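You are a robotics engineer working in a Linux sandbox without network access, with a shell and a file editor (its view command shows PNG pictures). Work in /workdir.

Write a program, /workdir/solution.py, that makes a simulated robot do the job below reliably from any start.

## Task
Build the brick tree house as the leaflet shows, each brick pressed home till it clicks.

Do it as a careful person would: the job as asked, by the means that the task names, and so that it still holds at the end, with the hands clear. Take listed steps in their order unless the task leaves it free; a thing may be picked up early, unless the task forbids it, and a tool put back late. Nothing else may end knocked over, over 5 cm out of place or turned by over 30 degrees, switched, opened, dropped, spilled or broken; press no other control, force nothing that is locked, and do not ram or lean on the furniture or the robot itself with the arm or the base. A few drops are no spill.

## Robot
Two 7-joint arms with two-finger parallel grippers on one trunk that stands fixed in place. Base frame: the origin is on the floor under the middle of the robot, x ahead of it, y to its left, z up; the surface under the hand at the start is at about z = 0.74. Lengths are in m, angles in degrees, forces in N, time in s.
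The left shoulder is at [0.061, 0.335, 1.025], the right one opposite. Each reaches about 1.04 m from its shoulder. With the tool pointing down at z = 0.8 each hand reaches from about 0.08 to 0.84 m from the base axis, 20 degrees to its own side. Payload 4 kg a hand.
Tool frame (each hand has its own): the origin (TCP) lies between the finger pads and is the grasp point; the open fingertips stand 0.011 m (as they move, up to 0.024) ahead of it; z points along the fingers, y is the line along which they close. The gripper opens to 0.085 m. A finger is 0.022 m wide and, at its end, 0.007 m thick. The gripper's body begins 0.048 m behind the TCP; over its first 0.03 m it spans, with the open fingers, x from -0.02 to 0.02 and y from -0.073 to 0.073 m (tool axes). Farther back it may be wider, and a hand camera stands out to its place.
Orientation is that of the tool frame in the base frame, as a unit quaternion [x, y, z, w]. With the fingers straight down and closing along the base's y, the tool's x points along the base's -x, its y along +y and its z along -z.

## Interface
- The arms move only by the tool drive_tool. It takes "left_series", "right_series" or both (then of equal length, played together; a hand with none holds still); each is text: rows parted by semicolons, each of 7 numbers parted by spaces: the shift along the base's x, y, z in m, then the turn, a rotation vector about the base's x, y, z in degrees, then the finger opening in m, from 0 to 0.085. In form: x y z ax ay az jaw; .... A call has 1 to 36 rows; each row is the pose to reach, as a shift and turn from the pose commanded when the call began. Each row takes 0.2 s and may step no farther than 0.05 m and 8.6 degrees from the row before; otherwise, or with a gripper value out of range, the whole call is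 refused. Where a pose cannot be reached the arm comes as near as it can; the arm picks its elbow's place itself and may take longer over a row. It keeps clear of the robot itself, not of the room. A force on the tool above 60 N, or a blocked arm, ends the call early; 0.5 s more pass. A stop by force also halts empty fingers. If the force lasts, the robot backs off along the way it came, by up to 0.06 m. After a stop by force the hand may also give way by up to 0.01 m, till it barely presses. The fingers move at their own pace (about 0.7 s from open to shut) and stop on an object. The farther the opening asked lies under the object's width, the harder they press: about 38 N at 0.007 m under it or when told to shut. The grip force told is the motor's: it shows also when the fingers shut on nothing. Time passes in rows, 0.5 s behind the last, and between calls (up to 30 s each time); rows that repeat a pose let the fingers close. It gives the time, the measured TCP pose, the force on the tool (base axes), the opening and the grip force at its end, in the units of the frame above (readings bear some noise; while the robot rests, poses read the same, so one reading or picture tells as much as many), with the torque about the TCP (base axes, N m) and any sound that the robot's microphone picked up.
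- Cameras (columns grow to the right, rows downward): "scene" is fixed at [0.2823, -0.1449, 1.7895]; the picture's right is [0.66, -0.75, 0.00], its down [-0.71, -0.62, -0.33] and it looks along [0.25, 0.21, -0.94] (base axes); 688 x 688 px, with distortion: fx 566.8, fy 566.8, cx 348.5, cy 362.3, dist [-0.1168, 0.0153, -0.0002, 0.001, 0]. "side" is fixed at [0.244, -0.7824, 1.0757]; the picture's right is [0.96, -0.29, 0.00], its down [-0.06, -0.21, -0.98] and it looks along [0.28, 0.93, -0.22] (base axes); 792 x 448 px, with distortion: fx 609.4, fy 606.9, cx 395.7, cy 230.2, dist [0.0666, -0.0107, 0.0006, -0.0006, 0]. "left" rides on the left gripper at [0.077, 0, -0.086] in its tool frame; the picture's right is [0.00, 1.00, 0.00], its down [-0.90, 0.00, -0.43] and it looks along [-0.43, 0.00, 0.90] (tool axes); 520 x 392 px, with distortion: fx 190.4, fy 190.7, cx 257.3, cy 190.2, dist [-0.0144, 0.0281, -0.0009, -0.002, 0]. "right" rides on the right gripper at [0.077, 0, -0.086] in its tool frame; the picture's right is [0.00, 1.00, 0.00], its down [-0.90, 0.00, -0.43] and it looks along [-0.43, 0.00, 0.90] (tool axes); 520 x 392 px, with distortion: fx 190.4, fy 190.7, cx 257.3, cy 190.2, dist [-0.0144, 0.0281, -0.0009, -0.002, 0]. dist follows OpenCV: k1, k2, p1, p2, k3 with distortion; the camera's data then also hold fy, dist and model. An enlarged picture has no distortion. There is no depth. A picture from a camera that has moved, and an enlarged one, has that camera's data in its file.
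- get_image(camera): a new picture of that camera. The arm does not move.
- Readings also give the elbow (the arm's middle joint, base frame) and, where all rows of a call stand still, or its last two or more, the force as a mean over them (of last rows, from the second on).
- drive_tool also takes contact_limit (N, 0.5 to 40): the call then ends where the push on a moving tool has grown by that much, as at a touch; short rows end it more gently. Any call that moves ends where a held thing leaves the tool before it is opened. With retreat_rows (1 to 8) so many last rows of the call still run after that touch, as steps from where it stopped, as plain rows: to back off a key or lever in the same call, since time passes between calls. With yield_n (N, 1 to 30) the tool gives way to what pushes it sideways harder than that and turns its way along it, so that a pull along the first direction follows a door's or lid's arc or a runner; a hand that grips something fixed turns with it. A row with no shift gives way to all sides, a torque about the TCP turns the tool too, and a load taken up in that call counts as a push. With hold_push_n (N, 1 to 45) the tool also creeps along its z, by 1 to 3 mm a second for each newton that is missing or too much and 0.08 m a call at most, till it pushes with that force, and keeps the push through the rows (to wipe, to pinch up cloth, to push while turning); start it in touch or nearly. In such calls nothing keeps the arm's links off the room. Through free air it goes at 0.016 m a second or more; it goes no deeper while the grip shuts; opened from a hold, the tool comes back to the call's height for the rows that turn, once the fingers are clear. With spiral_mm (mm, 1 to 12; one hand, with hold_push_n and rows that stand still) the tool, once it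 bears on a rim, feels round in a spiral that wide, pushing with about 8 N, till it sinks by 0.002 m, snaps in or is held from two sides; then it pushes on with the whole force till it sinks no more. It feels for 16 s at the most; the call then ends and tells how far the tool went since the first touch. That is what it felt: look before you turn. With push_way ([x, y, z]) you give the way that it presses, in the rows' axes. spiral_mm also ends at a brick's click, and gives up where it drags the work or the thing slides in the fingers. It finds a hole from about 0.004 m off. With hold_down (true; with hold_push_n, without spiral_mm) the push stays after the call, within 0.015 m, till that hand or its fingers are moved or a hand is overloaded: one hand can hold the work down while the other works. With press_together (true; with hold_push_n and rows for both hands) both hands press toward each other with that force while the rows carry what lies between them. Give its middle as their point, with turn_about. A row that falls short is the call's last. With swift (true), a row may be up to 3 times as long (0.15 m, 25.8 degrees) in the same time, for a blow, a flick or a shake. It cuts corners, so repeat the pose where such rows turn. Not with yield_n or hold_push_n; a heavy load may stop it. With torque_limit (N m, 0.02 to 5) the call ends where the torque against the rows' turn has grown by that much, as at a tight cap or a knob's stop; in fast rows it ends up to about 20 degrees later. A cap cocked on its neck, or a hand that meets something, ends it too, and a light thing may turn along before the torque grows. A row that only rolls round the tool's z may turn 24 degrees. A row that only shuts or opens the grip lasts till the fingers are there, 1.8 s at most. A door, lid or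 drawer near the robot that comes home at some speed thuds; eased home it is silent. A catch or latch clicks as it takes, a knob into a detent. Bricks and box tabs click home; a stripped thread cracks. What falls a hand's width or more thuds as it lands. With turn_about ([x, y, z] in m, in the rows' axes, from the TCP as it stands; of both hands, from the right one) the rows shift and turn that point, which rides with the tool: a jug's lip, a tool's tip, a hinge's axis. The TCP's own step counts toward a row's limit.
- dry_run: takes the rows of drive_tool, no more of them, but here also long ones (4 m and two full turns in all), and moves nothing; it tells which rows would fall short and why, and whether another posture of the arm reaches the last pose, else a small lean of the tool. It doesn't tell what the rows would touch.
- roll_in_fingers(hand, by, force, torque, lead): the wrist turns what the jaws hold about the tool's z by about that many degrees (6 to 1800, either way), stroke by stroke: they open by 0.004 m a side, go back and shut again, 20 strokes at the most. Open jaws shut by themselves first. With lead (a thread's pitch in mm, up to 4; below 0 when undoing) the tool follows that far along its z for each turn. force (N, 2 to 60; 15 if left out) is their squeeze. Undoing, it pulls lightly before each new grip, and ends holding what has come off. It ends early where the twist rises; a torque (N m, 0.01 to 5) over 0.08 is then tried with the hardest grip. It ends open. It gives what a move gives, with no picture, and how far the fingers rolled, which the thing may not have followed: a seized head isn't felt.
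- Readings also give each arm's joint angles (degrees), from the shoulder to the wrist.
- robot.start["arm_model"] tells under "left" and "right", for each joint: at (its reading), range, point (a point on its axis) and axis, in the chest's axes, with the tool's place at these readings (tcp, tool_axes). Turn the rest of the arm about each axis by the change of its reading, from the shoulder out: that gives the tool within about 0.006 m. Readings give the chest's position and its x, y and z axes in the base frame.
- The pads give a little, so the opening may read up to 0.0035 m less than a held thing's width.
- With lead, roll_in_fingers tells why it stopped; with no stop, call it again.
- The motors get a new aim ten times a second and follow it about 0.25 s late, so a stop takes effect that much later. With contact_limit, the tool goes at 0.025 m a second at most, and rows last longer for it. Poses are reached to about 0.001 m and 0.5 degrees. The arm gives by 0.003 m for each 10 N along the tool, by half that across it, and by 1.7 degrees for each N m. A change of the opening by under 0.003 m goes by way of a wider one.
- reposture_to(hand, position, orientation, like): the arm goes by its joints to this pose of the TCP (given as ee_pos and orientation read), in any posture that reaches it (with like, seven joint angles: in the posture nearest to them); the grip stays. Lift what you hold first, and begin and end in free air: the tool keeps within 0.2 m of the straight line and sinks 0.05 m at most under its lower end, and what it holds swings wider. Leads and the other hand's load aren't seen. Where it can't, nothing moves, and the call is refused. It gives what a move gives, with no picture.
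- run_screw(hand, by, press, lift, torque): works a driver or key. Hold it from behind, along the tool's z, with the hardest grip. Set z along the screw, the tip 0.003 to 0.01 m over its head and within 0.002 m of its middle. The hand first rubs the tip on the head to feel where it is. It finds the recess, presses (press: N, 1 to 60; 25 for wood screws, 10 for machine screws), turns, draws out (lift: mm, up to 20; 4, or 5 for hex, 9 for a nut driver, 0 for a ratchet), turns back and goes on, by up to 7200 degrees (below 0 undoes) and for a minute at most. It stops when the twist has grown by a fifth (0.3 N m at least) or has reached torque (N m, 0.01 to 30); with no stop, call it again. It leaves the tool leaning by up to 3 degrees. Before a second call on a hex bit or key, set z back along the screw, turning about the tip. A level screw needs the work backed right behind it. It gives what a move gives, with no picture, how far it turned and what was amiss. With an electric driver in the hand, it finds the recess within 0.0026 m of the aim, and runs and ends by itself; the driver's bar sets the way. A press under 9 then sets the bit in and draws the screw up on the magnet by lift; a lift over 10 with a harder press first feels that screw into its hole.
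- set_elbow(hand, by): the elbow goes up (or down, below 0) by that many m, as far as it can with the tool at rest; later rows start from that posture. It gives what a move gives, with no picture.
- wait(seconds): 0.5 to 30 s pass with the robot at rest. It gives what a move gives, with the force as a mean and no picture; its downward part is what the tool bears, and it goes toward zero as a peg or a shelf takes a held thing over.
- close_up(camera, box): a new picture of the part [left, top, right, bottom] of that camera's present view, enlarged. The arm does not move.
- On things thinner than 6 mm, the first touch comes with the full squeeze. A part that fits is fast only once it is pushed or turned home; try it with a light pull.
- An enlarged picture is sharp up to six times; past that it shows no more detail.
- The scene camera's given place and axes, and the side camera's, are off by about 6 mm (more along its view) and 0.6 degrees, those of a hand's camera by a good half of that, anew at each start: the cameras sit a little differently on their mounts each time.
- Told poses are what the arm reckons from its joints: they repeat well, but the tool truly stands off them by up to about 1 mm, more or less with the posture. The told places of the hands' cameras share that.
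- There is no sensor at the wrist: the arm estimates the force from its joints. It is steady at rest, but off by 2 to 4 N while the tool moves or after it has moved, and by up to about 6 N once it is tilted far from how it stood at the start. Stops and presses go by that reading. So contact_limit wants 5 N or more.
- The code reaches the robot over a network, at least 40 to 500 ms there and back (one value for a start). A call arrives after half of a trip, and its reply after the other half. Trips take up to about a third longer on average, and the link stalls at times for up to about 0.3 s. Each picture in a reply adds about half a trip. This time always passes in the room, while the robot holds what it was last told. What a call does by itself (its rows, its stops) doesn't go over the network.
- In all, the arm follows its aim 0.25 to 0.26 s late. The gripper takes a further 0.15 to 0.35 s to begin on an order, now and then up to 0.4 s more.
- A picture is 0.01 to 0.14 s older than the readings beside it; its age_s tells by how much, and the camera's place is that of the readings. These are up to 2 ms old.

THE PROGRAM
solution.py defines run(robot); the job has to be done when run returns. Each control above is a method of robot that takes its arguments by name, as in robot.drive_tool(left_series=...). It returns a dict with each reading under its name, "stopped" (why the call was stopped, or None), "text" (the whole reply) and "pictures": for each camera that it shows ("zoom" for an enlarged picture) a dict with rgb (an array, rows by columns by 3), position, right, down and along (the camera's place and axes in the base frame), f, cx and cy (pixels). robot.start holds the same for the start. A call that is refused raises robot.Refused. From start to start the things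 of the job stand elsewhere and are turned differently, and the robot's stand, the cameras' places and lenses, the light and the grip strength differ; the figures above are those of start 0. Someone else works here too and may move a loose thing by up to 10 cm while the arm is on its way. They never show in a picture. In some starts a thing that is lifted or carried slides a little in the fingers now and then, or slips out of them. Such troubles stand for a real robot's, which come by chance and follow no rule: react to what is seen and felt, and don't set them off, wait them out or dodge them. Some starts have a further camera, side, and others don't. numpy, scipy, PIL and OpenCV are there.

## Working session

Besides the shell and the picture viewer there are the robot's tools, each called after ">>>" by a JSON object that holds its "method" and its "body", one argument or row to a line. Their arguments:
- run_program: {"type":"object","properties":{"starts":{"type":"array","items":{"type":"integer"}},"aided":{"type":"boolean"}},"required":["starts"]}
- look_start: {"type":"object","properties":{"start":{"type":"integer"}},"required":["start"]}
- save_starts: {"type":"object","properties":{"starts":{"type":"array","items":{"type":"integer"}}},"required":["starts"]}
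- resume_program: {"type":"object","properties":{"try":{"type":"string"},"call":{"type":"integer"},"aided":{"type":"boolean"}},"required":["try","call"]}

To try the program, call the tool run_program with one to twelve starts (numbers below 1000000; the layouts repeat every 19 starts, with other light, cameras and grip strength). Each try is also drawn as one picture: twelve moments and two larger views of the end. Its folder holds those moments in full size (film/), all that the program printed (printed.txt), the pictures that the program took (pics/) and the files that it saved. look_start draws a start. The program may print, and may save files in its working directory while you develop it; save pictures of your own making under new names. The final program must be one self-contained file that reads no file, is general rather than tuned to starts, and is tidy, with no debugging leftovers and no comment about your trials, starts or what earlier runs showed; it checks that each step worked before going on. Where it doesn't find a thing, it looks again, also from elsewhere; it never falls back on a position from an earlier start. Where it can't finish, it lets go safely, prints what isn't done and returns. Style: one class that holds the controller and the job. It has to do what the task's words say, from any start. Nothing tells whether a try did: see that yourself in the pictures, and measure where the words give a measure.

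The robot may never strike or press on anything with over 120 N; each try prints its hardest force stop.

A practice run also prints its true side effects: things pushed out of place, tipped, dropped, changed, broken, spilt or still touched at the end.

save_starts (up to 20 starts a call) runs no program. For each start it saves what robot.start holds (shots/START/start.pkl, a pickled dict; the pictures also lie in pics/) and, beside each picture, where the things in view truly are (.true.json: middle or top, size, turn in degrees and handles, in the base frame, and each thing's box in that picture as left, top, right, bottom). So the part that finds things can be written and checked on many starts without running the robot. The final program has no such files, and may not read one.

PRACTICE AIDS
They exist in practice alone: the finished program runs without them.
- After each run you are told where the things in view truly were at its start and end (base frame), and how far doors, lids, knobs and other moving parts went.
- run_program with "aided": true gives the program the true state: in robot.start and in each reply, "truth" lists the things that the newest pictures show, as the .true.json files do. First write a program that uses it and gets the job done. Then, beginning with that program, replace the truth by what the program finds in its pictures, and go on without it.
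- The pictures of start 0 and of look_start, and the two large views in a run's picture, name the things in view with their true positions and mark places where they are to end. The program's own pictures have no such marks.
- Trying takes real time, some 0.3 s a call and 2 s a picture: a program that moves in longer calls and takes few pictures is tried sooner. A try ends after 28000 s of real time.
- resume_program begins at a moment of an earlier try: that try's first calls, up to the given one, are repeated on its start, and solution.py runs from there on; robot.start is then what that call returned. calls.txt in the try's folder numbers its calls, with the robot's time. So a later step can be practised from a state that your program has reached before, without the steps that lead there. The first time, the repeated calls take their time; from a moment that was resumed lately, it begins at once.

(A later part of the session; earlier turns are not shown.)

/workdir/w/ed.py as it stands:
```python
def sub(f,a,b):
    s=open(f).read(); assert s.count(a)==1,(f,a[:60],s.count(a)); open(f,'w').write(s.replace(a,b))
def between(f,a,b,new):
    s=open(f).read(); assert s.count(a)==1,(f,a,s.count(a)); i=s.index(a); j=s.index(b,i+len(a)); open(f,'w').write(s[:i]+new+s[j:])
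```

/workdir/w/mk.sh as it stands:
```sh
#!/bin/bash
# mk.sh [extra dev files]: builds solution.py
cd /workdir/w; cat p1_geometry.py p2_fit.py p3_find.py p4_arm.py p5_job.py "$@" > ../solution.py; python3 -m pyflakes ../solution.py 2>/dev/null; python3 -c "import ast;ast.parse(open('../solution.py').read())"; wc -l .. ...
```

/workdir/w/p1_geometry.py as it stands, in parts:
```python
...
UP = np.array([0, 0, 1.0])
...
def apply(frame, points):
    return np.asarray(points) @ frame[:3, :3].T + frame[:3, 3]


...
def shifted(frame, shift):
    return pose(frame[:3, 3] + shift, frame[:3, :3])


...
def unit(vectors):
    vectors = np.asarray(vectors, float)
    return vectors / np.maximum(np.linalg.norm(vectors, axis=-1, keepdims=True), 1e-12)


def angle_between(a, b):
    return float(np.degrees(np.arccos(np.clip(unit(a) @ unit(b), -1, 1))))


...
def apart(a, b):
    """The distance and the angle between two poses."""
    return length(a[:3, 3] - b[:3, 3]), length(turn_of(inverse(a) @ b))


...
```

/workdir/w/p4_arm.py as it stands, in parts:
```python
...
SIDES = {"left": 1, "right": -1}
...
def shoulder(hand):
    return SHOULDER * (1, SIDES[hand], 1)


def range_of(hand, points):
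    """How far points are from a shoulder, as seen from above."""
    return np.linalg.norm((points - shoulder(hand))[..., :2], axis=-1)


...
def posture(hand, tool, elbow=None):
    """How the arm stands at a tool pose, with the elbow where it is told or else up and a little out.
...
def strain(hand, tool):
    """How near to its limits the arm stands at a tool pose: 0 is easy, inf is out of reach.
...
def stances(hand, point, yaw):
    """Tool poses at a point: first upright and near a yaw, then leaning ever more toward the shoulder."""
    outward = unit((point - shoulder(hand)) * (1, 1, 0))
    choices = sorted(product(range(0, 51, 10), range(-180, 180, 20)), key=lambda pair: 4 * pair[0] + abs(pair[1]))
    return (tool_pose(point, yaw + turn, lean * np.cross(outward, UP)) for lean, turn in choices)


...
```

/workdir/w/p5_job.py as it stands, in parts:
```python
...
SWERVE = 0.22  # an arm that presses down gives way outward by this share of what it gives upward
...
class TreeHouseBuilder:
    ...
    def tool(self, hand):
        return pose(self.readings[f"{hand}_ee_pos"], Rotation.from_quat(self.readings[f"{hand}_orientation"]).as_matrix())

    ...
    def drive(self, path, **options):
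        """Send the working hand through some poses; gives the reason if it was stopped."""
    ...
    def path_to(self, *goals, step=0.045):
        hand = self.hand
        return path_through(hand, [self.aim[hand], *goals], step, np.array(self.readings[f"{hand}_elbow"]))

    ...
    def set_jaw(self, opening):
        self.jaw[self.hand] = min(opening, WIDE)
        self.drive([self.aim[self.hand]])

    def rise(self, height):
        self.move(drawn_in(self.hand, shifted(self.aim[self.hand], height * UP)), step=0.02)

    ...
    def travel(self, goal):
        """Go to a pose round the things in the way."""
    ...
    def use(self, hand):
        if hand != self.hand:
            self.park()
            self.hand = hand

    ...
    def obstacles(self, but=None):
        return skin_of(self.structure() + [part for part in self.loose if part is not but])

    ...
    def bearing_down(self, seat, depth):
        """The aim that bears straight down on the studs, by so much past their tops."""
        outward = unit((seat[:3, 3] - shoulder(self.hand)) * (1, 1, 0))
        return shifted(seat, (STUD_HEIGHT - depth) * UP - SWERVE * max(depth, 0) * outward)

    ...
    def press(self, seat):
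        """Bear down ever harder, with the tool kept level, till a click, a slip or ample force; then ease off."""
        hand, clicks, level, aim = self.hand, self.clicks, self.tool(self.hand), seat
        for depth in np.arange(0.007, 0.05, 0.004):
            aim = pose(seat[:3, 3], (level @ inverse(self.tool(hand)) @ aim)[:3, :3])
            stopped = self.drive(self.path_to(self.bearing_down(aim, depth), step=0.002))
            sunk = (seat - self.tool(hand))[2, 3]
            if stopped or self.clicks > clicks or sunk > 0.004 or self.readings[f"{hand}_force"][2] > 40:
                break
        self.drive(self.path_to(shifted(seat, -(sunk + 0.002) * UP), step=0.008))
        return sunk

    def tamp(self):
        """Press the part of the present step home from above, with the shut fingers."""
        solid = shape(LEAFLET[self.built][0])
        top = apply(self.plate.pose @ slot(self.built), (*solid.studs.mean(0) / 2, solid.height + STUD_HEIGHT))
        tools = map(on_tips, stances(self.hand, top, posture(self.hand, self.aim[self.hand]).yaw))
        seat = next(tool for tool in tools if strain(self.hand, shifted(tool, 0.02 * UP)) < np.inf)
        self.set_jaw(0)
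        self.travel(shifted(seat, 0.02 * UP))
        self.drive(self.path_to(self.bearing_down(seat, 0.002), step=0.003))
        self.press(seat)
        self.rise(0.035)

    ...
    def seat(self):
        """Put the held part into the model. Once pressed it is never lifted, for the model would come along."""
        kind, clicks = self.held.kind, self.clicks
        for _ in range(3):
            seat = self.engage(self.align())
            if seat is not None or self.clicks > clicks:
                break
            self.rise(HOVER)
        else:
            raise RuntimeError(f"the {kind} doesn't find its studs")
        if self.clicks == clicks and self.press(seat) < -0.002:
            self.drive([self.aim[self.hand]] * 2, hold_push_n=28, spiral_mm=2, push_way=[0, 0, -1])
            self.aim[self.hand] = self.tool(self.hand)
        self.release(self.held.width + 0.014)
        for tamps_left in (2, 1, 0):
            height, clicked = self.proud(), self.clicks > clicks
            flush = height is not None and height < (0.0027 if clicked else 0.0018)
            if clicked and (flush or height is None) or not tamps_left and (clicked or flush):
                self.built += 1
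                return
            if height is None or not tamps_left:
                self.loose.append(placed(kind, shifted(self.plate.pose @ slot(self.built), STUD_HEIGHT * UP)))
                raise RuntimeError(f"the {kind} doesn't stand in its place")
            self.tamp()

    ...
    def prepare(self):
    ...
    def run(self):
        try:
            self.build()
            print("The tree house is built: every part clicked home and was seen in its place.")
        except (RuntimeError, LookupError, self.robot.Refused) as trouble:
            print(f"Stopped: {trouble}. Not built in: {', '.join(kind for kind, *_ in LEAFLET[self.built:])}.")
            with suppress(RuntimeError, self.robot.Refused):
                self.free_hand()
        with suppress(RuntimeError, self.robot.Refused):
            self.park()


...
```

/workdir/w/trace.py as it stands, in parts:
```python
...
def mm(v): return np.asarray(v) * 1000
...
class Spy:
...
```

```bash
cd /workdir/w; cat > e12.py <<'E'

def run(robot):
    b = B(Spy(robot)); b.prepare()
    for hand, want in (('right', 0.75), ('right', 0.66), ('left', 0.55), ('left', 0.40)):
        b.use(hand)
        sites = apply(b.board, [(x, y, 0) for x in np.arange(-0.16, 0.15, 0.01) for y in np.arange(-0.40, 0.41, 0.01)])
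        room = cdist(sites[:, :2], b.obstacles()[::3, :2]).min(1)
        top = sites[(np.abs(range_of(hand, sites) - min(want, 0.68)) + 5 * (0.045 - room).clip(0)).argmin()]
        seat = next(t for t in map(on_tips, stances(hand, top, posture(hand, b.aim[hand]).yaw)) if strain(hand, shifted(t, 0.02 * UP)) < np.inf)
        b.set_jaw(0); b.travel(shifted(seat, 0.02 * UP))
        print(hand, 'range %.2f' % range_of(hand, top), 'lean %.0f' % angle_between(seat[:3, 2], -UP))
        b.drive(b.path_to(b.bearing_down(seat, 0.002), step=0.003)); b.press(seat); b.rise(0.02)
        out = unit((seat[:3, 3] - shoulder(hand)) * (1, 1, 0))
        for way in (-UP, unit(-UP - SWERVE * out)):
            b.travel(shifted(seat, 0.02 * UP)); b.drive(b.path_to(shifted(seat, -0.002 * UP), step=0.003)); t0 = b.tool(hand); c = b.readings['clock']
            r = b.drive([b.aim[hand]] * 15, hold_push_n=44, push_way=way.tolist())
            print('   hold', way.round(2).tolist(), 'F', b.readings[hand + '_force'], 'out %.1f' % mm((b.tool(hand) - t0)[:3, 3] @ out), 'moved', mm((b.tool(hand) - t0)[:3, 3]), '%.1fdeg' % apart(b.tool(hand), t0)[1], 't %.1f' % (b.readings['clock'] - c), r)
            print('      ', b.readings['text'][:600].replace('\n', ' | '))
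            b.aim[hand] = b.tool(hand); b.rise(0.02)
E
./mk.sh trace.py e12.py
```

```text
1863 ../solution.py
```

>>> {"method": "run_program", "body": {
  "starts": [29],
  "aided": true
}}

```text
start 29: the program ran to its end; ended at 276 s after 174 calls; force stops 0; side effects: none; picture: runs/029_start29/film.png
truly, at the start (base frame, m): green base plate middle [0.536, 0.155, 0.756], turned -123.0 degrees; brown two-by-two brick middle [0.502, 0.518, 0.763], turned -9.0 degrees; brown two-by-two brick middle [0.494, 0.427, 0.763], turned 119.0 degrees; brown two-by-two brick middle [0.813, -0.068, 0.763], turned -150.0 degrees; brown two-by-two brick middle [0.691, 0.348, 0.763], turned -23.0 degrees; orange two-by-eight building plate middle [0.634, -0.275, 0.756], turned -165.0 degrees; red two-by-four brick middle [0.604, -0.113, 0.763], turned 160.0 degrees; brown two-by-two brick middle [0.522, 0.366, 0.763], turned 124.0 degrees; yellow two-by-two brick middle [0.649, 0.499, 0.763], turned -19.0 degrees; red two-by-two brick middle [0.578, -0.202, 0.763], turned -63.0 degrees; brown two-by-two brick middle [0.707, 0.235, 0.763], turned 112.0 degrees; blue two-by-two sloped brick middle [0.791, 0.31, 0.763], turned -74.0 degrees; blue two-by-two sloped brick middle [0.461, -0.064, 0.752], turned 117.0 degrees; green two-by-six brick middle [0.819, 0.179, 0.763], turned -105.0 degrees; light green two-by-four brick middle [0.791, -0.154, 0.763], turned -169.0 degrees; green two-by-two brick middle [0.738, 0.099, 0.763], turned -165.0 degrees
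truly, at the end (base frame, m): green base plate middle [0.536, 0.155, 0.756], turned -123.0 degrees; brown two-by-two brick middle [0.502, 0.518, 0.763], turned -9.0 degrees; brown two-by-two brick middle [0.494, 0.427, 0.763], turned 119.0 degrees; brown two-by-two brick middle [0.814, -0.068, 0.763], turned -150.0 degrees; brown two-by-two brick middle [0.691, 0.348, 0.763], turned -23.0 degrees; orange two-by-eight building plate middle [0.635, -0.275, 0.756], turned -165.0 degrees; red two-by-four brick middle [0.605, -0.113, 0.763], turned 160.0 degrees; brown two-by-two brick middle [0.522, 0.366, 0.763], turned 124.0 degrees; yellow two-by-two brick middle [0.649, 0.499, 0.763], turned -19.0 degrees; red two-by-two brick middle [0.579, -0.202, 0.763], turned -63.0 degrees; brown two-by-two brick middle [0.707, 0.235, 0.763], turned 112.0 degrees; blue two-by-two sloped brick middle [0.791, 0.31, 0.763], turned -74.0 degrees; blue two-by-two sloped brick middle [0.461, -0.064, 0.752], turned 117.0 degrees; green two-by-six brick middle [0.819, 0.179, 0.763], turned -105.0 degrees; light green two-by-four brick middle [0.792, -0.154, 0.763], turned -169.0 degrees; green two-by-two brick middle [0.739, 0.099, 0.763], turned -165.0 degrees
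e_pos: [0.3591, -0.5004, 1.0205] | right_orientation: [0.64, 0.768, 0.004, 0.001] | right_force: [-0.4, -0.1, 2.7] | right_mean force: [-0.13, -0.14, 2.31] | right_wrist_torque: [0.04, 0.07, -0.06] | right_grip_width: 0.0 | right_gripper_force: 23.6 | righ
   hold [-0.21, 0.0, -0.98] F [-6.6, -0.8, 46.4] out -0.4 moved [-0.4  0.1 -0.2] 1.1deg t 3.6 None
       clock: 238.7 | left_ee_pos: [0.6109, 0.3339, 0.7741] | left_orientation: [-0.642, 0.767, -0.008, 0.008] | left_force: [-6.6, -0.8, 46.4] | left_mean force: [-5.94, -0.94, 40.53] | left_wrist_torque: [0.35, 0.28, 0.24] | left_grip_width: 0.0 | left_gripper_force: 19.0 | left_joint angles: [-13.5, 51.9, -23.1, 84.0, 24.5, 48.0, 82.2] | left_elbow: [0.3789, 0.413, 1.2869] | right_ee_pos: [0.3589, -0.5004, 1.0206] | right_orientation: [0.64, 0.768, 0.004, 0.001] | right_force: [1.0, 0.6, 0.4] | right_mean force: [1.14, 0.38, 0.7] | right_wrist_torque: [-0.02, 0.24, -0.05] | right_grip_width: 0.0 | right_gripper_force: 23.6 | right
left range 0.44 lean 0
   hold [-0.0, -0.0, -1.0] F [-10.5, 1.4, 42.5] out 0.0 moved [ 0.   0.  -0.2] 0.3deg t 3.6 None
       clock: 263.2 | left_ee_pos: [0.5011, 0.2943, 0.7744] | left_orientation: [-0.639, 0.769, 0.0, 0.001] | left_force: [-10.5, 1.4, 42.5] | left_mean force: [-9.83, 1.17, 40.04] | left_wrist_torque: [0.16, 0.33, 0.1] | left_grip_width: 0.0 | left_gripper_force: 18.8 | left_joint angles: [-10.5, 42.7, -22.4, 106.2, 26.0, 36.1, 72.7] | left_elbow: [0.3381, 0.388, 1.335] | right_ee_pos: [0.3592, -0.5003, 1.0206] | right_orientation: [0.64, 0.768, 0.004, 0.001] | right_force: [-2.2, -1.1, 1.0] | right_mean force: [-2.21, -1.25, 0.58] | right_wrist_torque: [0.29, -0.18, 0.01] | right_grip_width: 0.0 | right_gripper_force: 24.0 | right_
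   hold [-0.21, 0.02, -0.98] F [-5.0, -0.1, 45.5] out -0.4 moved [-0.4  0.  -0.2] 0.9deg t 3.6 None
       clock: 272.4 | left_ee_pos: [0.5005, 0.2934, 0.7742] | left_orientation: [-0.643, 0.766, -0.006, 0.005] | left_force: [-5.0, -0.1, 45.5] | left_mean force: [-4.86, -0.19, 41.39] | left_wrist_torque: [0.16, 0.22, 0.29] | left_grip_width: 0.0 | left_gripper_force: 19.1 | left_joint angles: [-10.4, 42.3, -22.1, 107.1, 26.3, 34.7, 71.7] | left_elbow: [0.3362, 0.3869, 1.3368] | right_ee_pos: [0.3593, -0.5004, 1.0204] | right_orientation: [0.64, 0.768, 0.004, 0.001] | right_force: [-0.9, -0.7, 1.2] | right_mean force: [-0.74, -1.24, 1.56] | right_wrist_torque: [0.18, -0.03, -0.12] | right_grip_width: 0.0 | right_gripper_force: 23.
```

```bash
cd /workdir/runs/029_start29; grep -v '^ *clock' printed.txt | cut -c1-200; grep 'PRESSED\|blocked' trace.txt | cut -c1-200; grep -B2 'PRESSED' trace.txt | grep drive | cut -c1-140
```

```text
right range 0.68 lean 0
   hold [-0.0, -0.0, -1.0] F [-17.4, -7.0, 44.3] out 1.1 moved [ 0.9  0.8 -0.3] 0.4deg t 3.6 None
   hold [-0.2, -0.09, -0.98] F [-8.1, -4.4, 47.3] out -0.5 moved [-0.5 -0.2 -0.2] 1.6deg t 3.6 None
right range 0.66 lean 0
   hold [-0.0, -0.0, -1.0] F [-17.0, -10.8, 44.4] out 0.8 moved [0.6 0.6 0.1] 0.3deg t 3.6 None
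   hold [-0.18, -0.11, -0.98] F [-9.6, -6.3, 47.2] out -0.4 moved [-0.4 -0.2 -0.1] 1.3deg t 3.6 None
left range 0.55 lean 0
   hold [-0.0, -0.0, -1.0] F [-16.4, 1.1, 44.8] out 0.1 moved [ 0.1  0.  -0.1] 0.2deg t 3.6 None
   hold [-0.21, 0.0, -0.98] F [-6.6, -0.8, 46.4] out -0.4 moved [-0.4  0.1 -0.2] 1.1deg t 3.6 None
left range 0.44 lean 0
   hold [-0.0, -0.0, -1.0] F [-10.5, 1.4, 42.5] out 0.0 moved [ 0.   0.  -0.2] 0.3deg t 3.6 None
   hold [-0.21, 0.02, -0.98] F [-5.0, -0.1, 45.5] out -0.4 moved [-0.4  0.  -0.2] 0.9deg t 3.6 None
  140 c77     PRESSED 0 sunk -0.9 F 43 grip 19.0 !! NO CLICK
  178 c105    PRESSED 0 sunk -0.9 F 41 grip 19.3 !! NO CLICK
  220 c134    PRESSED 0 sunk 0.4 F 42 grip 18.8 !! NO CLICK
  255 c160    PRESSED 0 sunk 0.6 F 45 grip 19.6 !! NO CLICK
  139 c76      drive press right to [673.2 -59.5 739.9] err [ 7.9  2.8 35.7] 1.6deg F [-7.6, -1.5, 43.2] T [-0.38, -0.22, -0.03] w 0.0 J   [
  140 c77      drive press right to [681.  -56.  773.6] err [-0.  -0.6  2.2] 0.1deg F [-3.1, -0.7, 3.6] T [-0.03, -0.15, 0.0] w 0.0 J   []
  177 c104     drive press right to [614.5   9.9 743.9] err [ 5.8  3.9 31.7] 1.6deg F [-6.3, -3.3, 41.2] T [-0.18, 0.02, 0.08] w 0.0 J   []
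  178 c105     drive press right to [621.   14.  773.6] err [-0.6 -0.2  2.1] 0.6deg F [-2.9, 0.7, 2.7] T [-0.16, -0.23, -0.07] w 0.0 J   []
  219 c133     drive press left to [604.2 334.  747.9] err [ 6.2 -0.6 26.4] 1.0deg F [-5.4, 0.1, 42.5] T [0.06, 0.29, 0.25] w 0.0 J   []
  220 c134     drive press left to [611.  334.  772.3] err [-0.7 -0.6  2.1] 0.4deg F [-0.2, -0.7, 4.8] T [0.1, 0.17, 0.17] w 0.0 J   []
  254 c159     drive press left to [495.1 294.6 751.9] err [ 5.2 -0.7 22.2] 1.5deg F [-4.6, 0.0, 45.4] T [0.35, 0.15, 0.11] w 0.0 J   []
  255 c160     drive press left to [501.  294.  772.1] err [-0.4 -0.1  2.1] 0.4deg F [-0.5, 0.3, 6.0] T [0.11, -0.03, 0.22] w 0.0 J   []
```

```bash
cd /workdir/w; sed -n '436,442p' ../runs/028_start29/calls.txt | cut -c1-200; cat > ../solution.py <<'E'
import numpy as np
def run(robot):
    p = np.array(robot.start['right_ee_pos']); out = (p - (0.061, -0.335, 0)) * (1, 1, 0); out /= np.linalg.norm(out)
    print(p, robot.start['right_force'])
    r = robot.drive_tool(right_series='0 0 -0.003 0 0 0 0;0 0 -0.006 0 0 0 0')
    print(r['right_ee_pos'], r['right_force'])
    way = -np.array([0, 0, 1.0]) - 0.35 * out
    r = robot.drive_tool(right_series=';'.join(['0 0 0 0 0 0 0'] * 15), hold_push_n=44, push_way=way.tolist())
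    print(r['clock'], r['right_ee_pos'], r['right_orientation'], r['right_force'], r['stopped'], r.get('heard'))
    r = robot.drive_tool(right_series='0 0 0.02 0 0 0 0;0 0 0.04 0 0 0 0;0 0 0.04 0 0 0 0')
    print(r['clock'], r['right_ee_pos'], r['right_force'], r['stopped'], r.get('heard'))
E
```

```text
436 609.9 s drive_tool
437 610.0 s dry_run
438 611.2 s drive_tool
439 613.7 s drive_tool
440 615.7 s drive_tool
441 616.9 s drive_tool
442 618.1 s drive_tool
```

>>> {"method": "resume_program", "body": {
  "try": "028_start29",
  "call": 439,
  "aided": true
}}

```text
start 29: the program ran to its end; ended at 621 s after 3 calls; force stops 0; side effects: none; picture: runs/030_start29/film.png
truly, at the start (base frame, m): green base plate middle [0.536, 0.155, 0.756], turned -123.0 degrees; brown two-by-two brick middle [0.502, 0.518, 0.763], turned -9.0 degrees; brown two-by-two brick middle [0.494, 0.427, 0.763], turned 119.0 degrees; brown two-by-two brick middle [0.813, -0.068, 0.763], turned -150.0 degrees; brown two-by-two brick middle [0.691, 0.348, 0.763], turned -23.0 degrees; orange two-by-eight building plate middle [0.634, -0.275, 0.756], turned -165.0 degrees; red two-by-four brick middle [0.604, -0.113, 0.763], turned 160.0 degrees; brown two-by-two brick middle [0.522, 0.366, 0.763], turned 124.0 degrees; yellow two-by-two brick middle [0.649, 0.499, 0.763], turned -19.0 degrees; red two-by-two brick middle [0.578, -0.202, 0.763], turned -63.0 degrees; brown two-by-two brick middle [0.707, 0.235, 0.763], turned 112.0 degrees; blue two-by-two sloped brick middle [0.791, 0.31, 0.763], turned -74.0 degrees; blue two-by-two sloped brick middle [0.461, -0.064, 0.752], turned 117.0 degrees; green two-by-six brick middle [0.819, 0.179, 0.763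], turned -105.0 degrees; light green two-by-four brick middle [0.791, -0.154, 0.763], turned -169.0 degrees; green two-by-two brick middle [0.738, 0.099, 0.763], turned -165.0 degrees
truly, at the end (base frame, m): green base plate middle [0.59, 0.162, 0.756], turned -136.0 degrees; brown two-by-two brick middle [0.624, 0.196, 0.769], turned 44.0 degrees; brown two-by-two brick middle [0.624, 0.196, 0.788], turned 134.0 degrees; brown two-by-two brick middle [0.624, 0.196, 0.833], turned -135.0 degrees; brown two-by-two brick middle [0.555, 0.129, 0.769], turned 44.0 degrees; orange two-by-eight building plate middle [0.59, 0.162, 0.801], turned -136.0 degrees; red two-by-four brick middle [0.567, 0.14, 0.814], turned -136.0 degrees; brown two-by-two brick middle [0.555, 0.129, 0.788], turned -135.0 degrees; yellow two-by-two brick middle [0.555, 0.129, 0.833], turned 44.0 degrees; red two-by-two brick middle [0.578, 0.151, 0.833], turned -46.0 degrees; brown two-by-two brick middle [0.624, 0.196, 0.814], turned 134.0 degrees; blue two-by-two sloped brick middle [0.578, 0.151, 0.852], turned 45.0 degrees; blue two-by-two sloped brick middle [0.555, 0.129, 0.852], turned -136.0 degrees; green two-by-six brick middle [0.624, 0.196, 0.852], turned -135.0 degrees; light green two-by-four brick middle [0.624, 0.196, 0.872], turned -135.0 degrees; green two-by-two brick middle [0.738, 0.099, 0.763], turned -165.0 degrees
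[0.6254 0.1964 0.9152] [-0.5, 1.3, -1.2]
[0.6257, 0.1966, 0.9107] [-1.2, -0.3, 2.0]
618.9 [0.6233, 0.1943, 0.9074] [0.903, 0.375, 0.197, -0.076] [-1.1, -1.1, 1.5] stopped in row 15 (right hand): the arm was blocked; the commanded pose is now the measured one click
620.8 [0.623, 0.1952, 0.9459] [-1.2, 1.2, -1.2] None None
```

```bash
cd /workdir/w; cat > /tmp/ed2.py <<'E'
import sys; sys.path.insert(0,'/workdir/w')
from ed import *
f='p5_job.py'
sub(f,'"""Press the part of the present step home from above, with the shut fingers."""','"""Press the part of the present step home with the shut fingers of the nearer arm, which is the stiffer."""')
sub(f,"""        tools = map(on_tips, stances(self.hand, top,""","""        self.use(min(SIDES, key=lambda side: range_of(side, top)))
        tools = map(on_tips, stances(self.hand, top,""")
sub(f,"""_force"][2] > 40:""","""_force"][2] > 44:""")
sub(f,"""(clicked or flush):
                self.built += 1""","""(clicked or flush):
                if not (clicked and flush):
                    print(f"In doubt: the {kind} {'clicked but is not seen flush' if clicked else 'gave no click'}.")
                self.built += 1""")
sub(f,'print("The tree house is built: every part clicked home and was seen in its place.")','print("All parts of the tree house are built in.")')
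E
python3 /tmp/ed2.py; sed -n '/def tamp/,/def proud/p' p5_job.py; cat p3_find.py
```

```text
    def tamp(self):
        """Press the part of the present step home with the shut fingers of the nearer arm, which is the stiffer."""
        solid = shape(LEAFLET[self.built][0])
        top = apply(self.plate.pose @ slot(self.built), (*solid.studs.mean(0) / 2, solid.height + STUD_HEIGHT))
        self.use(min(SIDES, key=lambda side: range_of(side, top)))
        tools = map(on_tips, stances(self.hand, top, posture(self.hand, self.aim[self.hand]).yaw))
        seat = next(tool for tool in tools if strain(self.hand, shifted(tool, 0.02 * UP)) < np.inf)
        self.set_jaw(0)
        self.travel(shifted(seat, 0.02 * UP))
        self.drive(self.path_to(self.bearing_down(seat, 0.002), step=0.003))
        self.press(seat)
        self.rise(0.035)

    def proud(self):


# ---------------------------------------------------------------- finding loose parts

TABLE, BOARD = 0.740, 0.751
BOARD_HALF = np.array([0.175, 0.450])

# colour: ranges of hue, of saturation and of brightness beside the table's; the later ones are for glare
COLOURS = {
    "red": [((-25, 9), (0.22, 1.0), (0.15, 9))],
    "brown": [((9, 31), (0.16, 0.78), (0.03, 0.62)), ((5, 26), (0.12, 0.33), (0.5, 0.85)),
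              ((-45, 21), (0.05, 0.18), (0.3, 1.0))],
    "orange": [((11, 29), (0.50, 1.0), (0.62, 9)), ((11, 29), (0.78, 1.0), (0.35, 9)),
               ((6, 22), (0.22, 0.5), (0.95, 9))],
    "yellow": [((30, 52), (0.52, 1.0), (0.35, 9)), ((26, 45), (0.32, 0.52), (0.85, 9))],
    "light green": [((66, 92), (0.22, 1.0), (0.20, 9))],
    "green": [((104, 160), (0.12, 1.0), (0.08, 9))],
    "blue": [((205, 250), (0.12, 1.0), (0.10, 9))],
}
COARSE = (0.002, 0.002, 0.0015, 0.001, 0.0007, 0.0005, 0.0003, 0.0003)
FINE = (0.001, 0.0007, 0.0005, 0.0003, 0.0002, 0.0002)


def paint(view, points, grow=0.0):
    """The mask of the outline round some points, grown by so many m."""
    mask = np.zeros(view.size[::-1], np.uint8)
    hull = cv2.convexHull((project(view, points).clip(-4000, 4000) * 16).astype(np.int32))
    cv2.fillConvexPoly(mask, hull, 1, shift=4)
    if grow:
        width = max(1, round(2 * abs(grow) * pixels_per_metre(view, np.mean(points, 0))))
        cv2.polylines(mask, [hull], True, int(grow > 0), width, shift=4)
    return mask > 0


def balanced(view):
    """Hue, saturation and brightness, measured against the pale table top in the picture."""
    rgb = cv2.GaussianBlur(view.rgb, (0, 0), 0.8) + 1
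    sample = rgb[::4, ::4][~view.hidden[::4, ::4]]
    ground = np.median(sample[sample.sum(1) >= np.percentile(sample.sum(1), 60)], 0)
    share = sample / ground
    pale = sample[(share.min(1) > 0.75 * share.max(1)) & (share.max(1) > 0.55) & (sample.max(1) < 250)]
    ground = np.median(pale, 0) if len(pale) > 100 else ground
    hsv = cv2.cvtColor((rgb / ground * (1, 0.97, 0.88)).astype(np.float32), cv2.COLOR_RGB2HSV)
    hsv[..., 0] = (hsv[..., 0] + 60) % 360 - 60
    return hsv


def colour_mask(hsv, colour):
    return np.any([((hsv >= np.array(ranges)[:, 0]) & (hsv <= np.array(ranges)[:, 1])).all(-1)
                   for ranges in COLOURS[colour]], 0)


def find_board(views):
    """The pose of the building board, which is a little yellower than the table round it."""
    cell = 0.002
    axes = np.arange(0.30, 1.05, cell), np.arange(-0.65, 0.90, cell)
    grid = np.stack(np.meshgrid(*axes, [BOARD], indexing="ij"), -1)[:, :, 0]
    steps = np.zeros((2,) + grid.shape[:2], np.float32)
    for view in views:
        rgb = cv2.GaussianBlur(view.rgb, (0, 0), 1) + 4
        pale = (rgb.min(2) > 0.55 * rgb.max(2)) & (rgb.mean(2) > 70) & ~view.hidden
        tint = np.where(pale, np.log(rgb[..., :2].mean(2) / rgb[..., 2]), np.nan).astype(np.float32)
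        tint = cv2.remap(tint, project(view, grid).astype(np.float32), None, cv2.INTER_LINEAR, borderValue=np.nan)
        for axis in (0, 1):
            step = sum(np.roll(tint, -k, axis) - np.roll(tint, k, axis) for k in (1, 2, 3)) / 3
            steps[axis] += np.where(np.abs(step) < 0.25, step.clip(-0.1, 0.1), 0)
    found = []
    for yaw in np.arange(-12, 12.1, 0.5):
        turn = pose((0, 0, BOARD), (0, 0, yaw))
        cells = (apply(turn, grid)[..., :2] - grid[0, 0, :2]) / cell
        middle, strength = np.zeros(3), 0.0
        for axis, half in enumerate(np.round(BOARD_HALF / cell).astype(int)):
            step = cv2.remap(steps[axis], cells[..., ::-1].astype(np.float32), None, cv2.INTER_LINEAR).sum(1 - axis)
            gain = 2 * step[:-2 * half] - step[2 * half:]
            middle[axis], strength = axes[axis][gain.argmax()] + BOARD_HALF[axis], strength + gain.max()
        found.append((strength, turn @ pose(middle)))
    return max(found, key=lambda entry: entry[0])


@lru_cache(None)
def resting_turns(kind):
    """The ways a part may lie, in families: upright, upside down, on a side or end, propped on an edge."""
    solid = shape(kind)
    step = min(11.25, 0.25 / solid.half[0])

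    def spun(tip, span, coarser=1.0):
        return [pose(turn=(0, 0, yaw)) @ pose(turn=tip) for yaw in np.arange(0, span, step * coarser)]

    families = [spun((0, 0, 0), solid.period)]
    if kind == "base plate":
        return families
    families.append(spun((0, 142 if solid.sloped else 180, 0), solid.period))
    if solid.height == BRICK:
        tips = [(90, 0, 0)] + [(0, -90, 0)] * (solid.period != 90) + [(-90, 0, 0)] * solid.sloped
        families += [spun(tip, 360) for tip in tips]
    lean = min(22, 0.55 / solid.half[0])
    families.append([pose(turn=lean * np.array([np.cos(way), np.sin(way), 0])) @ turn
                     for way in np.radians(np.arange(0, 360, 45)) for turn in spun((0, 0, 0), solid.period, 1.4)])
    return families


def area_of(view, parts, grow=0.003):
    """The mask of the outlines of some parts."""
    return np.any([np.zeros_like(view.hidden)]
                  + [paint(view, apply(part.pose, shape(part.kind).outline), grow) for part in parts], 0)


def evidence_for(view, colour, covered):
    """1 where a picture has a colour, -1 where it has not and 0 where other things cover it."""
    mask = cv2.morphologyEx((view.masks[colour] & ~covered).astype(np.uint8), cv2.MORPH_OPEN, np.ones((2, 2)))
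    mask = cv2.morphologyEx(mask, cv2.MORPH_CLOSE, np.ones((7, 7)))
    others = np.any([mask for name, mask in view.masks.items() if name != colour], 0)
    return np.where(mask, 1, np.where(covered | others, 0, -1)).astype(np.float32)


def outline_guesses(view, kind, evidence, pixel):
    """For each way of lying, the poses whose outlines best cover a patch of colour near a pixel."""
    solid = shape(kind)
    shrink = min(1.0, 700 / pixels_per_metre(view, unproject(view, pixel, BOARD)))
    border = round(2.4 * solid.half[0] * 700) + 12
    small = cv2.resize(evidence, None, fx=shrink, fy=shrink, interpolation=cv2.INTER_AREA)
    small = cv2.copyMakeBorder(small, *[2 * border] * 4, cv2.BORDER_CONSTANT, value=0)
    middle = np.round(pixel.clip(0, view.size - 1) * shrink).astype(int) + 2 * border
    window = small[middle[1] - border:middle[1] + border + 1, middle[0] - border:middle[0] + border + 1]
    guesses = []
    for family in resting_turns(kind):
        ranked = []
        for turn in family:
            points = apply(turn, solid.outline - solid.centre)
            height = BOARD - 0.003 - points[:, 2].min()
            outline = (project(view, points + unproject(view, pixel, height)) - pixel) * shrink
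            half = min(int(np.abs(outline).max()) + 5, border)
            inside, around = np.zeros((2, 2 * half + 1, 2 * half + 1), np.uint8)
            hull = cv2.convexHull(((outline + half) * 16).astype(np.int32))
            cv2.polylines(around, [hull], True, 1, 7, shift=4)
            cv2.fillConvexPoly(inside, hull, 1, shift=4)
            template = np.where(inside, 1, -1.0 * around).astype(np.float32)
            _, value, _, at = cv2.minMaxLoc(cv2.matchTemplate(window, template, cv2.TM_CCORR))
            spot = (middle - border + at + half + 0.5 - 2 * border) / shrink - 0.5
            ranked.append((value / np.abs(template).sum(),
                           shifted(turn, unproject(view, spot, height) - apply(turn, solid.centre))))
        ranked.sort(key=lambda entry: -entry[0])
        guesses += ranked[:2 + len(family) // 15]
    return [(value, kind, frame) for value, frame in guesses]


def solids_of(parts):
    return [(shape(part.kind).planes, part.pose, 0.0003) for part in parts]


def share_seen(view, kind, frame, blockers):
    """How much of a part's upper outline lies open to the camera."""
    points = apply(frame, shape(kind).outline)
    points = points[points[:, 2] >= min(points[:, 2].min() + 0.003, points[:, 2].max())]
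    seen = in_picture(view, project(view, points))
    seen[seen] = ~view.hidden[tuple(project(view, points[seen]).astype(int).T[::-1])]
    for planes, place, shrink in blockers:
        seen &= ~behind_solid(apply(inverse(place), view.camera[:3, 3]), apply(inverse(place), points), planes, shrink)
    return float(seen.mean())


def share_coloured(view, part):
    """How much of a part's outline is filled with its colour."""
    solid = shape(part.kind)
    inside = paint(view, apply(part.pose, solid.outline))
    return view.masks[solid.colour][inside].sum() / max(inside.sum(), 1)


def sighting(view, kind, frame, blockers, search=0.003, play=(8, 8, 8)):
    """Fit a loose part from a rough pose. Its merit is 0 where it can't be that part."""
    solid = shape(kind)
    found = fit(view, [(kind, np.eye(4))], frame, (0.008, 0.008, 0.008, *play), COARSE, blockers, search)
    outline = apply(found.pose, solid.outline)
    inside = paint(view, outline)
    around = paint(view, outline, 0.005) & ~inside
    shown = {colour: mask[inside].sum() for colour, mask in view.masks.items()}
    spill = view.masks[solid.colour][around & ~view.model].sum() / max(around.sum(), 1)
    possible = (TABLE - 0.014 < outline[:, 2].min() < BOARD + 0.16
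                and shown[solid.colour] > max(0.25 * (inside & ~view.hidden).sum(), 0.7 * max(shown.values())))
    usual = 1.0 if found.pose[2, 2] > 0.8 else 0.93
    return SimpleNamespace(kind=kind, pose=found.pose, merit=found.score * (1 - 0.7 * spill) * possible * usual,
                           seen=share_seen(view, kind, found.pose, blockers), mask=inside)


def polished(view, part, blockers):
    """A weak fit may have caught the wrong edges: tip it every way and fit again while that helps."""
    for _ in range(6):
        if part.merit > 0.66 or part.seen < 0.9 or part.kind == "base plate":
            break
        middle = pose(shape(part.kind).centre)
        best = max((sighting(view, part.kind, part.pose @ middle @ pose(turn=turn) @ inverse(middle), blockers)
                    for turn in 14 * np.r_[np.eye(3), -np.eye(3)]), key=lambda other: other.merit)
        if best.merit < part.merit + 0.02:
            break
        part = best
    return part


def levelled(view, part, blockers):
    """A tilt is hard to tell from straight above: take a part to lie flat unless that fits far worse."""
    middle = pose(shape(part.kind).centre)
    frame = part.pose @ middle
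    upward = np.abs(frame[2, :3]).argmax() == np.arange(3)
    axis = frame[:3, :3] @ (upward * np.sign(frame[2, :3]))
    frame[:3, :3] = pose(turn=turn_between(axis, UP))[:3, :3] @ frame[:3, :3]
    flat = sighting(view, part.kind, frame @ inverse(middle), blockers, play=np.where(upward, 8, 0.02))
    if flat.merit < 0.74 * part.merit:
        return part
    flat.merit = max(flat.merit, part.merit)
    return flat


def recognise(view, known):
    """The loose parts in a picture other than the known ones, and all patches of colour."""
    found, patches = [], []
    covered = view.hidden | area_of(view, [part for part in known if part.kind != "base plate"])
    covered |= area_of(view, known) & view.masks["green"]
    for colour in COLOURS:
        tried = np.zeros_like(covered)
        for _ in range(16):
            evidence = evidence_for(view, colour, covered)
            _, labels, stats, middles = cv2.connectedComponentsWithStats(((evidence > 0) & ~tried).astype(np.uint8))
            if len(stats) < 2 or stats[1:, cv2.CC_STAT_AREA].max() < 100:
                break
            largest = 1 + stats[1:, cv2.CC_STAT_AREA].argmax()
            patch, place = labels == largest, unproject(view, middles[largest], BOARD)
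            area = patch.sum() / pixels_per_metre(view, place) ** 2
            patches.append(SimpleNamespace(colour=colour, area=area, place=place))
            guesses = [guess for kind in KINDS if KINDS[kind][0] == colour
                       and 0.15 < area / (4 * shape(kind).half[:2].prod()) < 6
                       and length(place - view.camera[:3, 3]) < 0.8
                       for guess in outline_guesses(view, kind, evidence, middles[largest])]
            least = max([0.25] + [value - 0.2 for value, _, _ in guesses])
            blockers = solids_of(known + found)
            parts = [sighting(view, kind, frame, blockers) for value, kind, frame in guesses if value > least]
            parts = sorted((part for part in parts if part.merit > 0.2), key=lambda part: -part.merit)
            parts = [polished(view, part, blockers) for part in parts[:2 if parts and parts[0].merit < 0.66 else 1]]
            parts = [part for part in parts if part.merit > 0.3 and (part.mask & patch & ~covered).sum() > 80]
            if parts:
                best = max(parts, key=lambda part: part.merit)
                found.append(levelled(view, best, blockers))
                covered |= cv2.dilate((best.mask | found[-1].mask).astype(np.uint8), np.ones((5, 5))) > 0
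            else:
                tried |= patch
    return found, patches


def fallen_onto(view, kind, plate, steps):
    """The best sighting of a part on the model's studs, where only edges other than the model's give it away."""
    solid, model = shape(kind), [placed(other, plate @ place) for other, place in assembly(steps)]
    blockers, guesses = solids_of(model), []
    coloured = cv2.blur(view.masks[solid.colour].astype(np.float32), (15, 15)) > 0.4
    known = seen_edges(view, assembly(steps), plate, body_only=True)
    known = KDTree(project(view, apply(plate, np.concatenate(
        [known.points + along * known.tangents for along in (-0.0007, 0, 0.0007)]))))

    def novelty(edges, frame):
        return float(np.mean(known.query(project(view, apply(frame, edges.points)))[0] > 2.5))

    for stud, family in product(apply(plate, open_studs(steps)), resting_turns(kind)[:-1]):
        pixel, ranked = project(view, stud + solid.half[2] * UP), []
        for turn in family * bool(in_picture(view, pixel, 30) and coloured[int(pixel[1]), int(pixel[0])]):
            frame = shifted(turn, stud - apply(turn, solid.centre) * (1, 1, 0) - (lowest(kind, turn) - 0.003) * UP)
            edges = seen_edges(view, [(kind, np.eye(4))], frame, body_only=True)
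            if len(edges.points) > 20:
                value, frame = best_shift(view, edges, frame, 0.009)
                ranked.append((value * min(novelty(edges, frame), 0.8), frame))
        guesses += sorted(ranked, key=lambda guess: -guess[0])[:2]
    found = [sighting(view, kind, frame, blockers) for _, frame in sorted(guesses, key=lambda guess: -guess[0])[:100]]
    found = [part for part in found if part.merit > 0.3 and part.seen > 0.8 and not sunk_into(part, model)
             and novelty(seen_edges(view, [(kind, np.eye(4))], part.pose, body_only=True), part.pose) > 0.6]
    return max(found, key=lambda part: part.merit, default=None)


def sunk_into(part, others):
    """Whether a part reaches deep into any of some others, which can't be."""
    solid = shape(part.kind)
    core = apply(part.pose, solid.centre + np.concatenate([share * (solid.body - solid.centre) for share in (0.2, 0.6)]))
    return any(gap(shape(other.kind).box[None], other.pose, core) < -0.002 for other in others)


def lies_flat(part):
    return np.abs(part.pose[2, :3]).max() > np.cos(np.radians(1.5))


def over(point, part, margin):
    """Whether a point stands within a margin of a part, as seen from above."""
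    return bool(np.linalg.norm((skin_of([part]) - point)[:, :2], axis=1).min() < margin)


def same_place(a, b):
    return (abs(lowest(a.kind, a.pose) - lowest(b.kind, b.pose)) < 0.018
            and (over(centre_of(a), b, 0.008) or over(centre_of(b), a, 0.008)))
```

```bash
cd /workdir/w; cat > /tmp/ed3.py <<'E'
import sys; sys.path.insert(0,'/workdir/w')
from ed import *
f='p5_job.py'
sub(f,"except (RuntimeError, LookupError, self.robot.Refused) as trouble:","except Exception as trouble:")
E
python3 /tmp/ed3.py; ./mk.sh trace.py; cat > chk.py <<'E'
"""chk.py: paste-free check is not possible, so look for the true end state in the run folder."""
import glob,sys
for d in sorted(glob.glob('/workdir/runs/%s_start*'%sys.argv[1])): print(d, open(d+'/printed.txt').read().strip().replace('\n',' | '))
E
python3 -c "
import random; random.seed(5)
L=[0,1,2,3,4,9,12,13,10,7,16,5]
print([19*random.randrange(110,50000)+l for l in L])"
```

```text
1847 ../solution.py
[777708, 320151, 925739, 448517, 861825, 923390, 813991, 662087, 38200, 581882, 312205, 810184]
```

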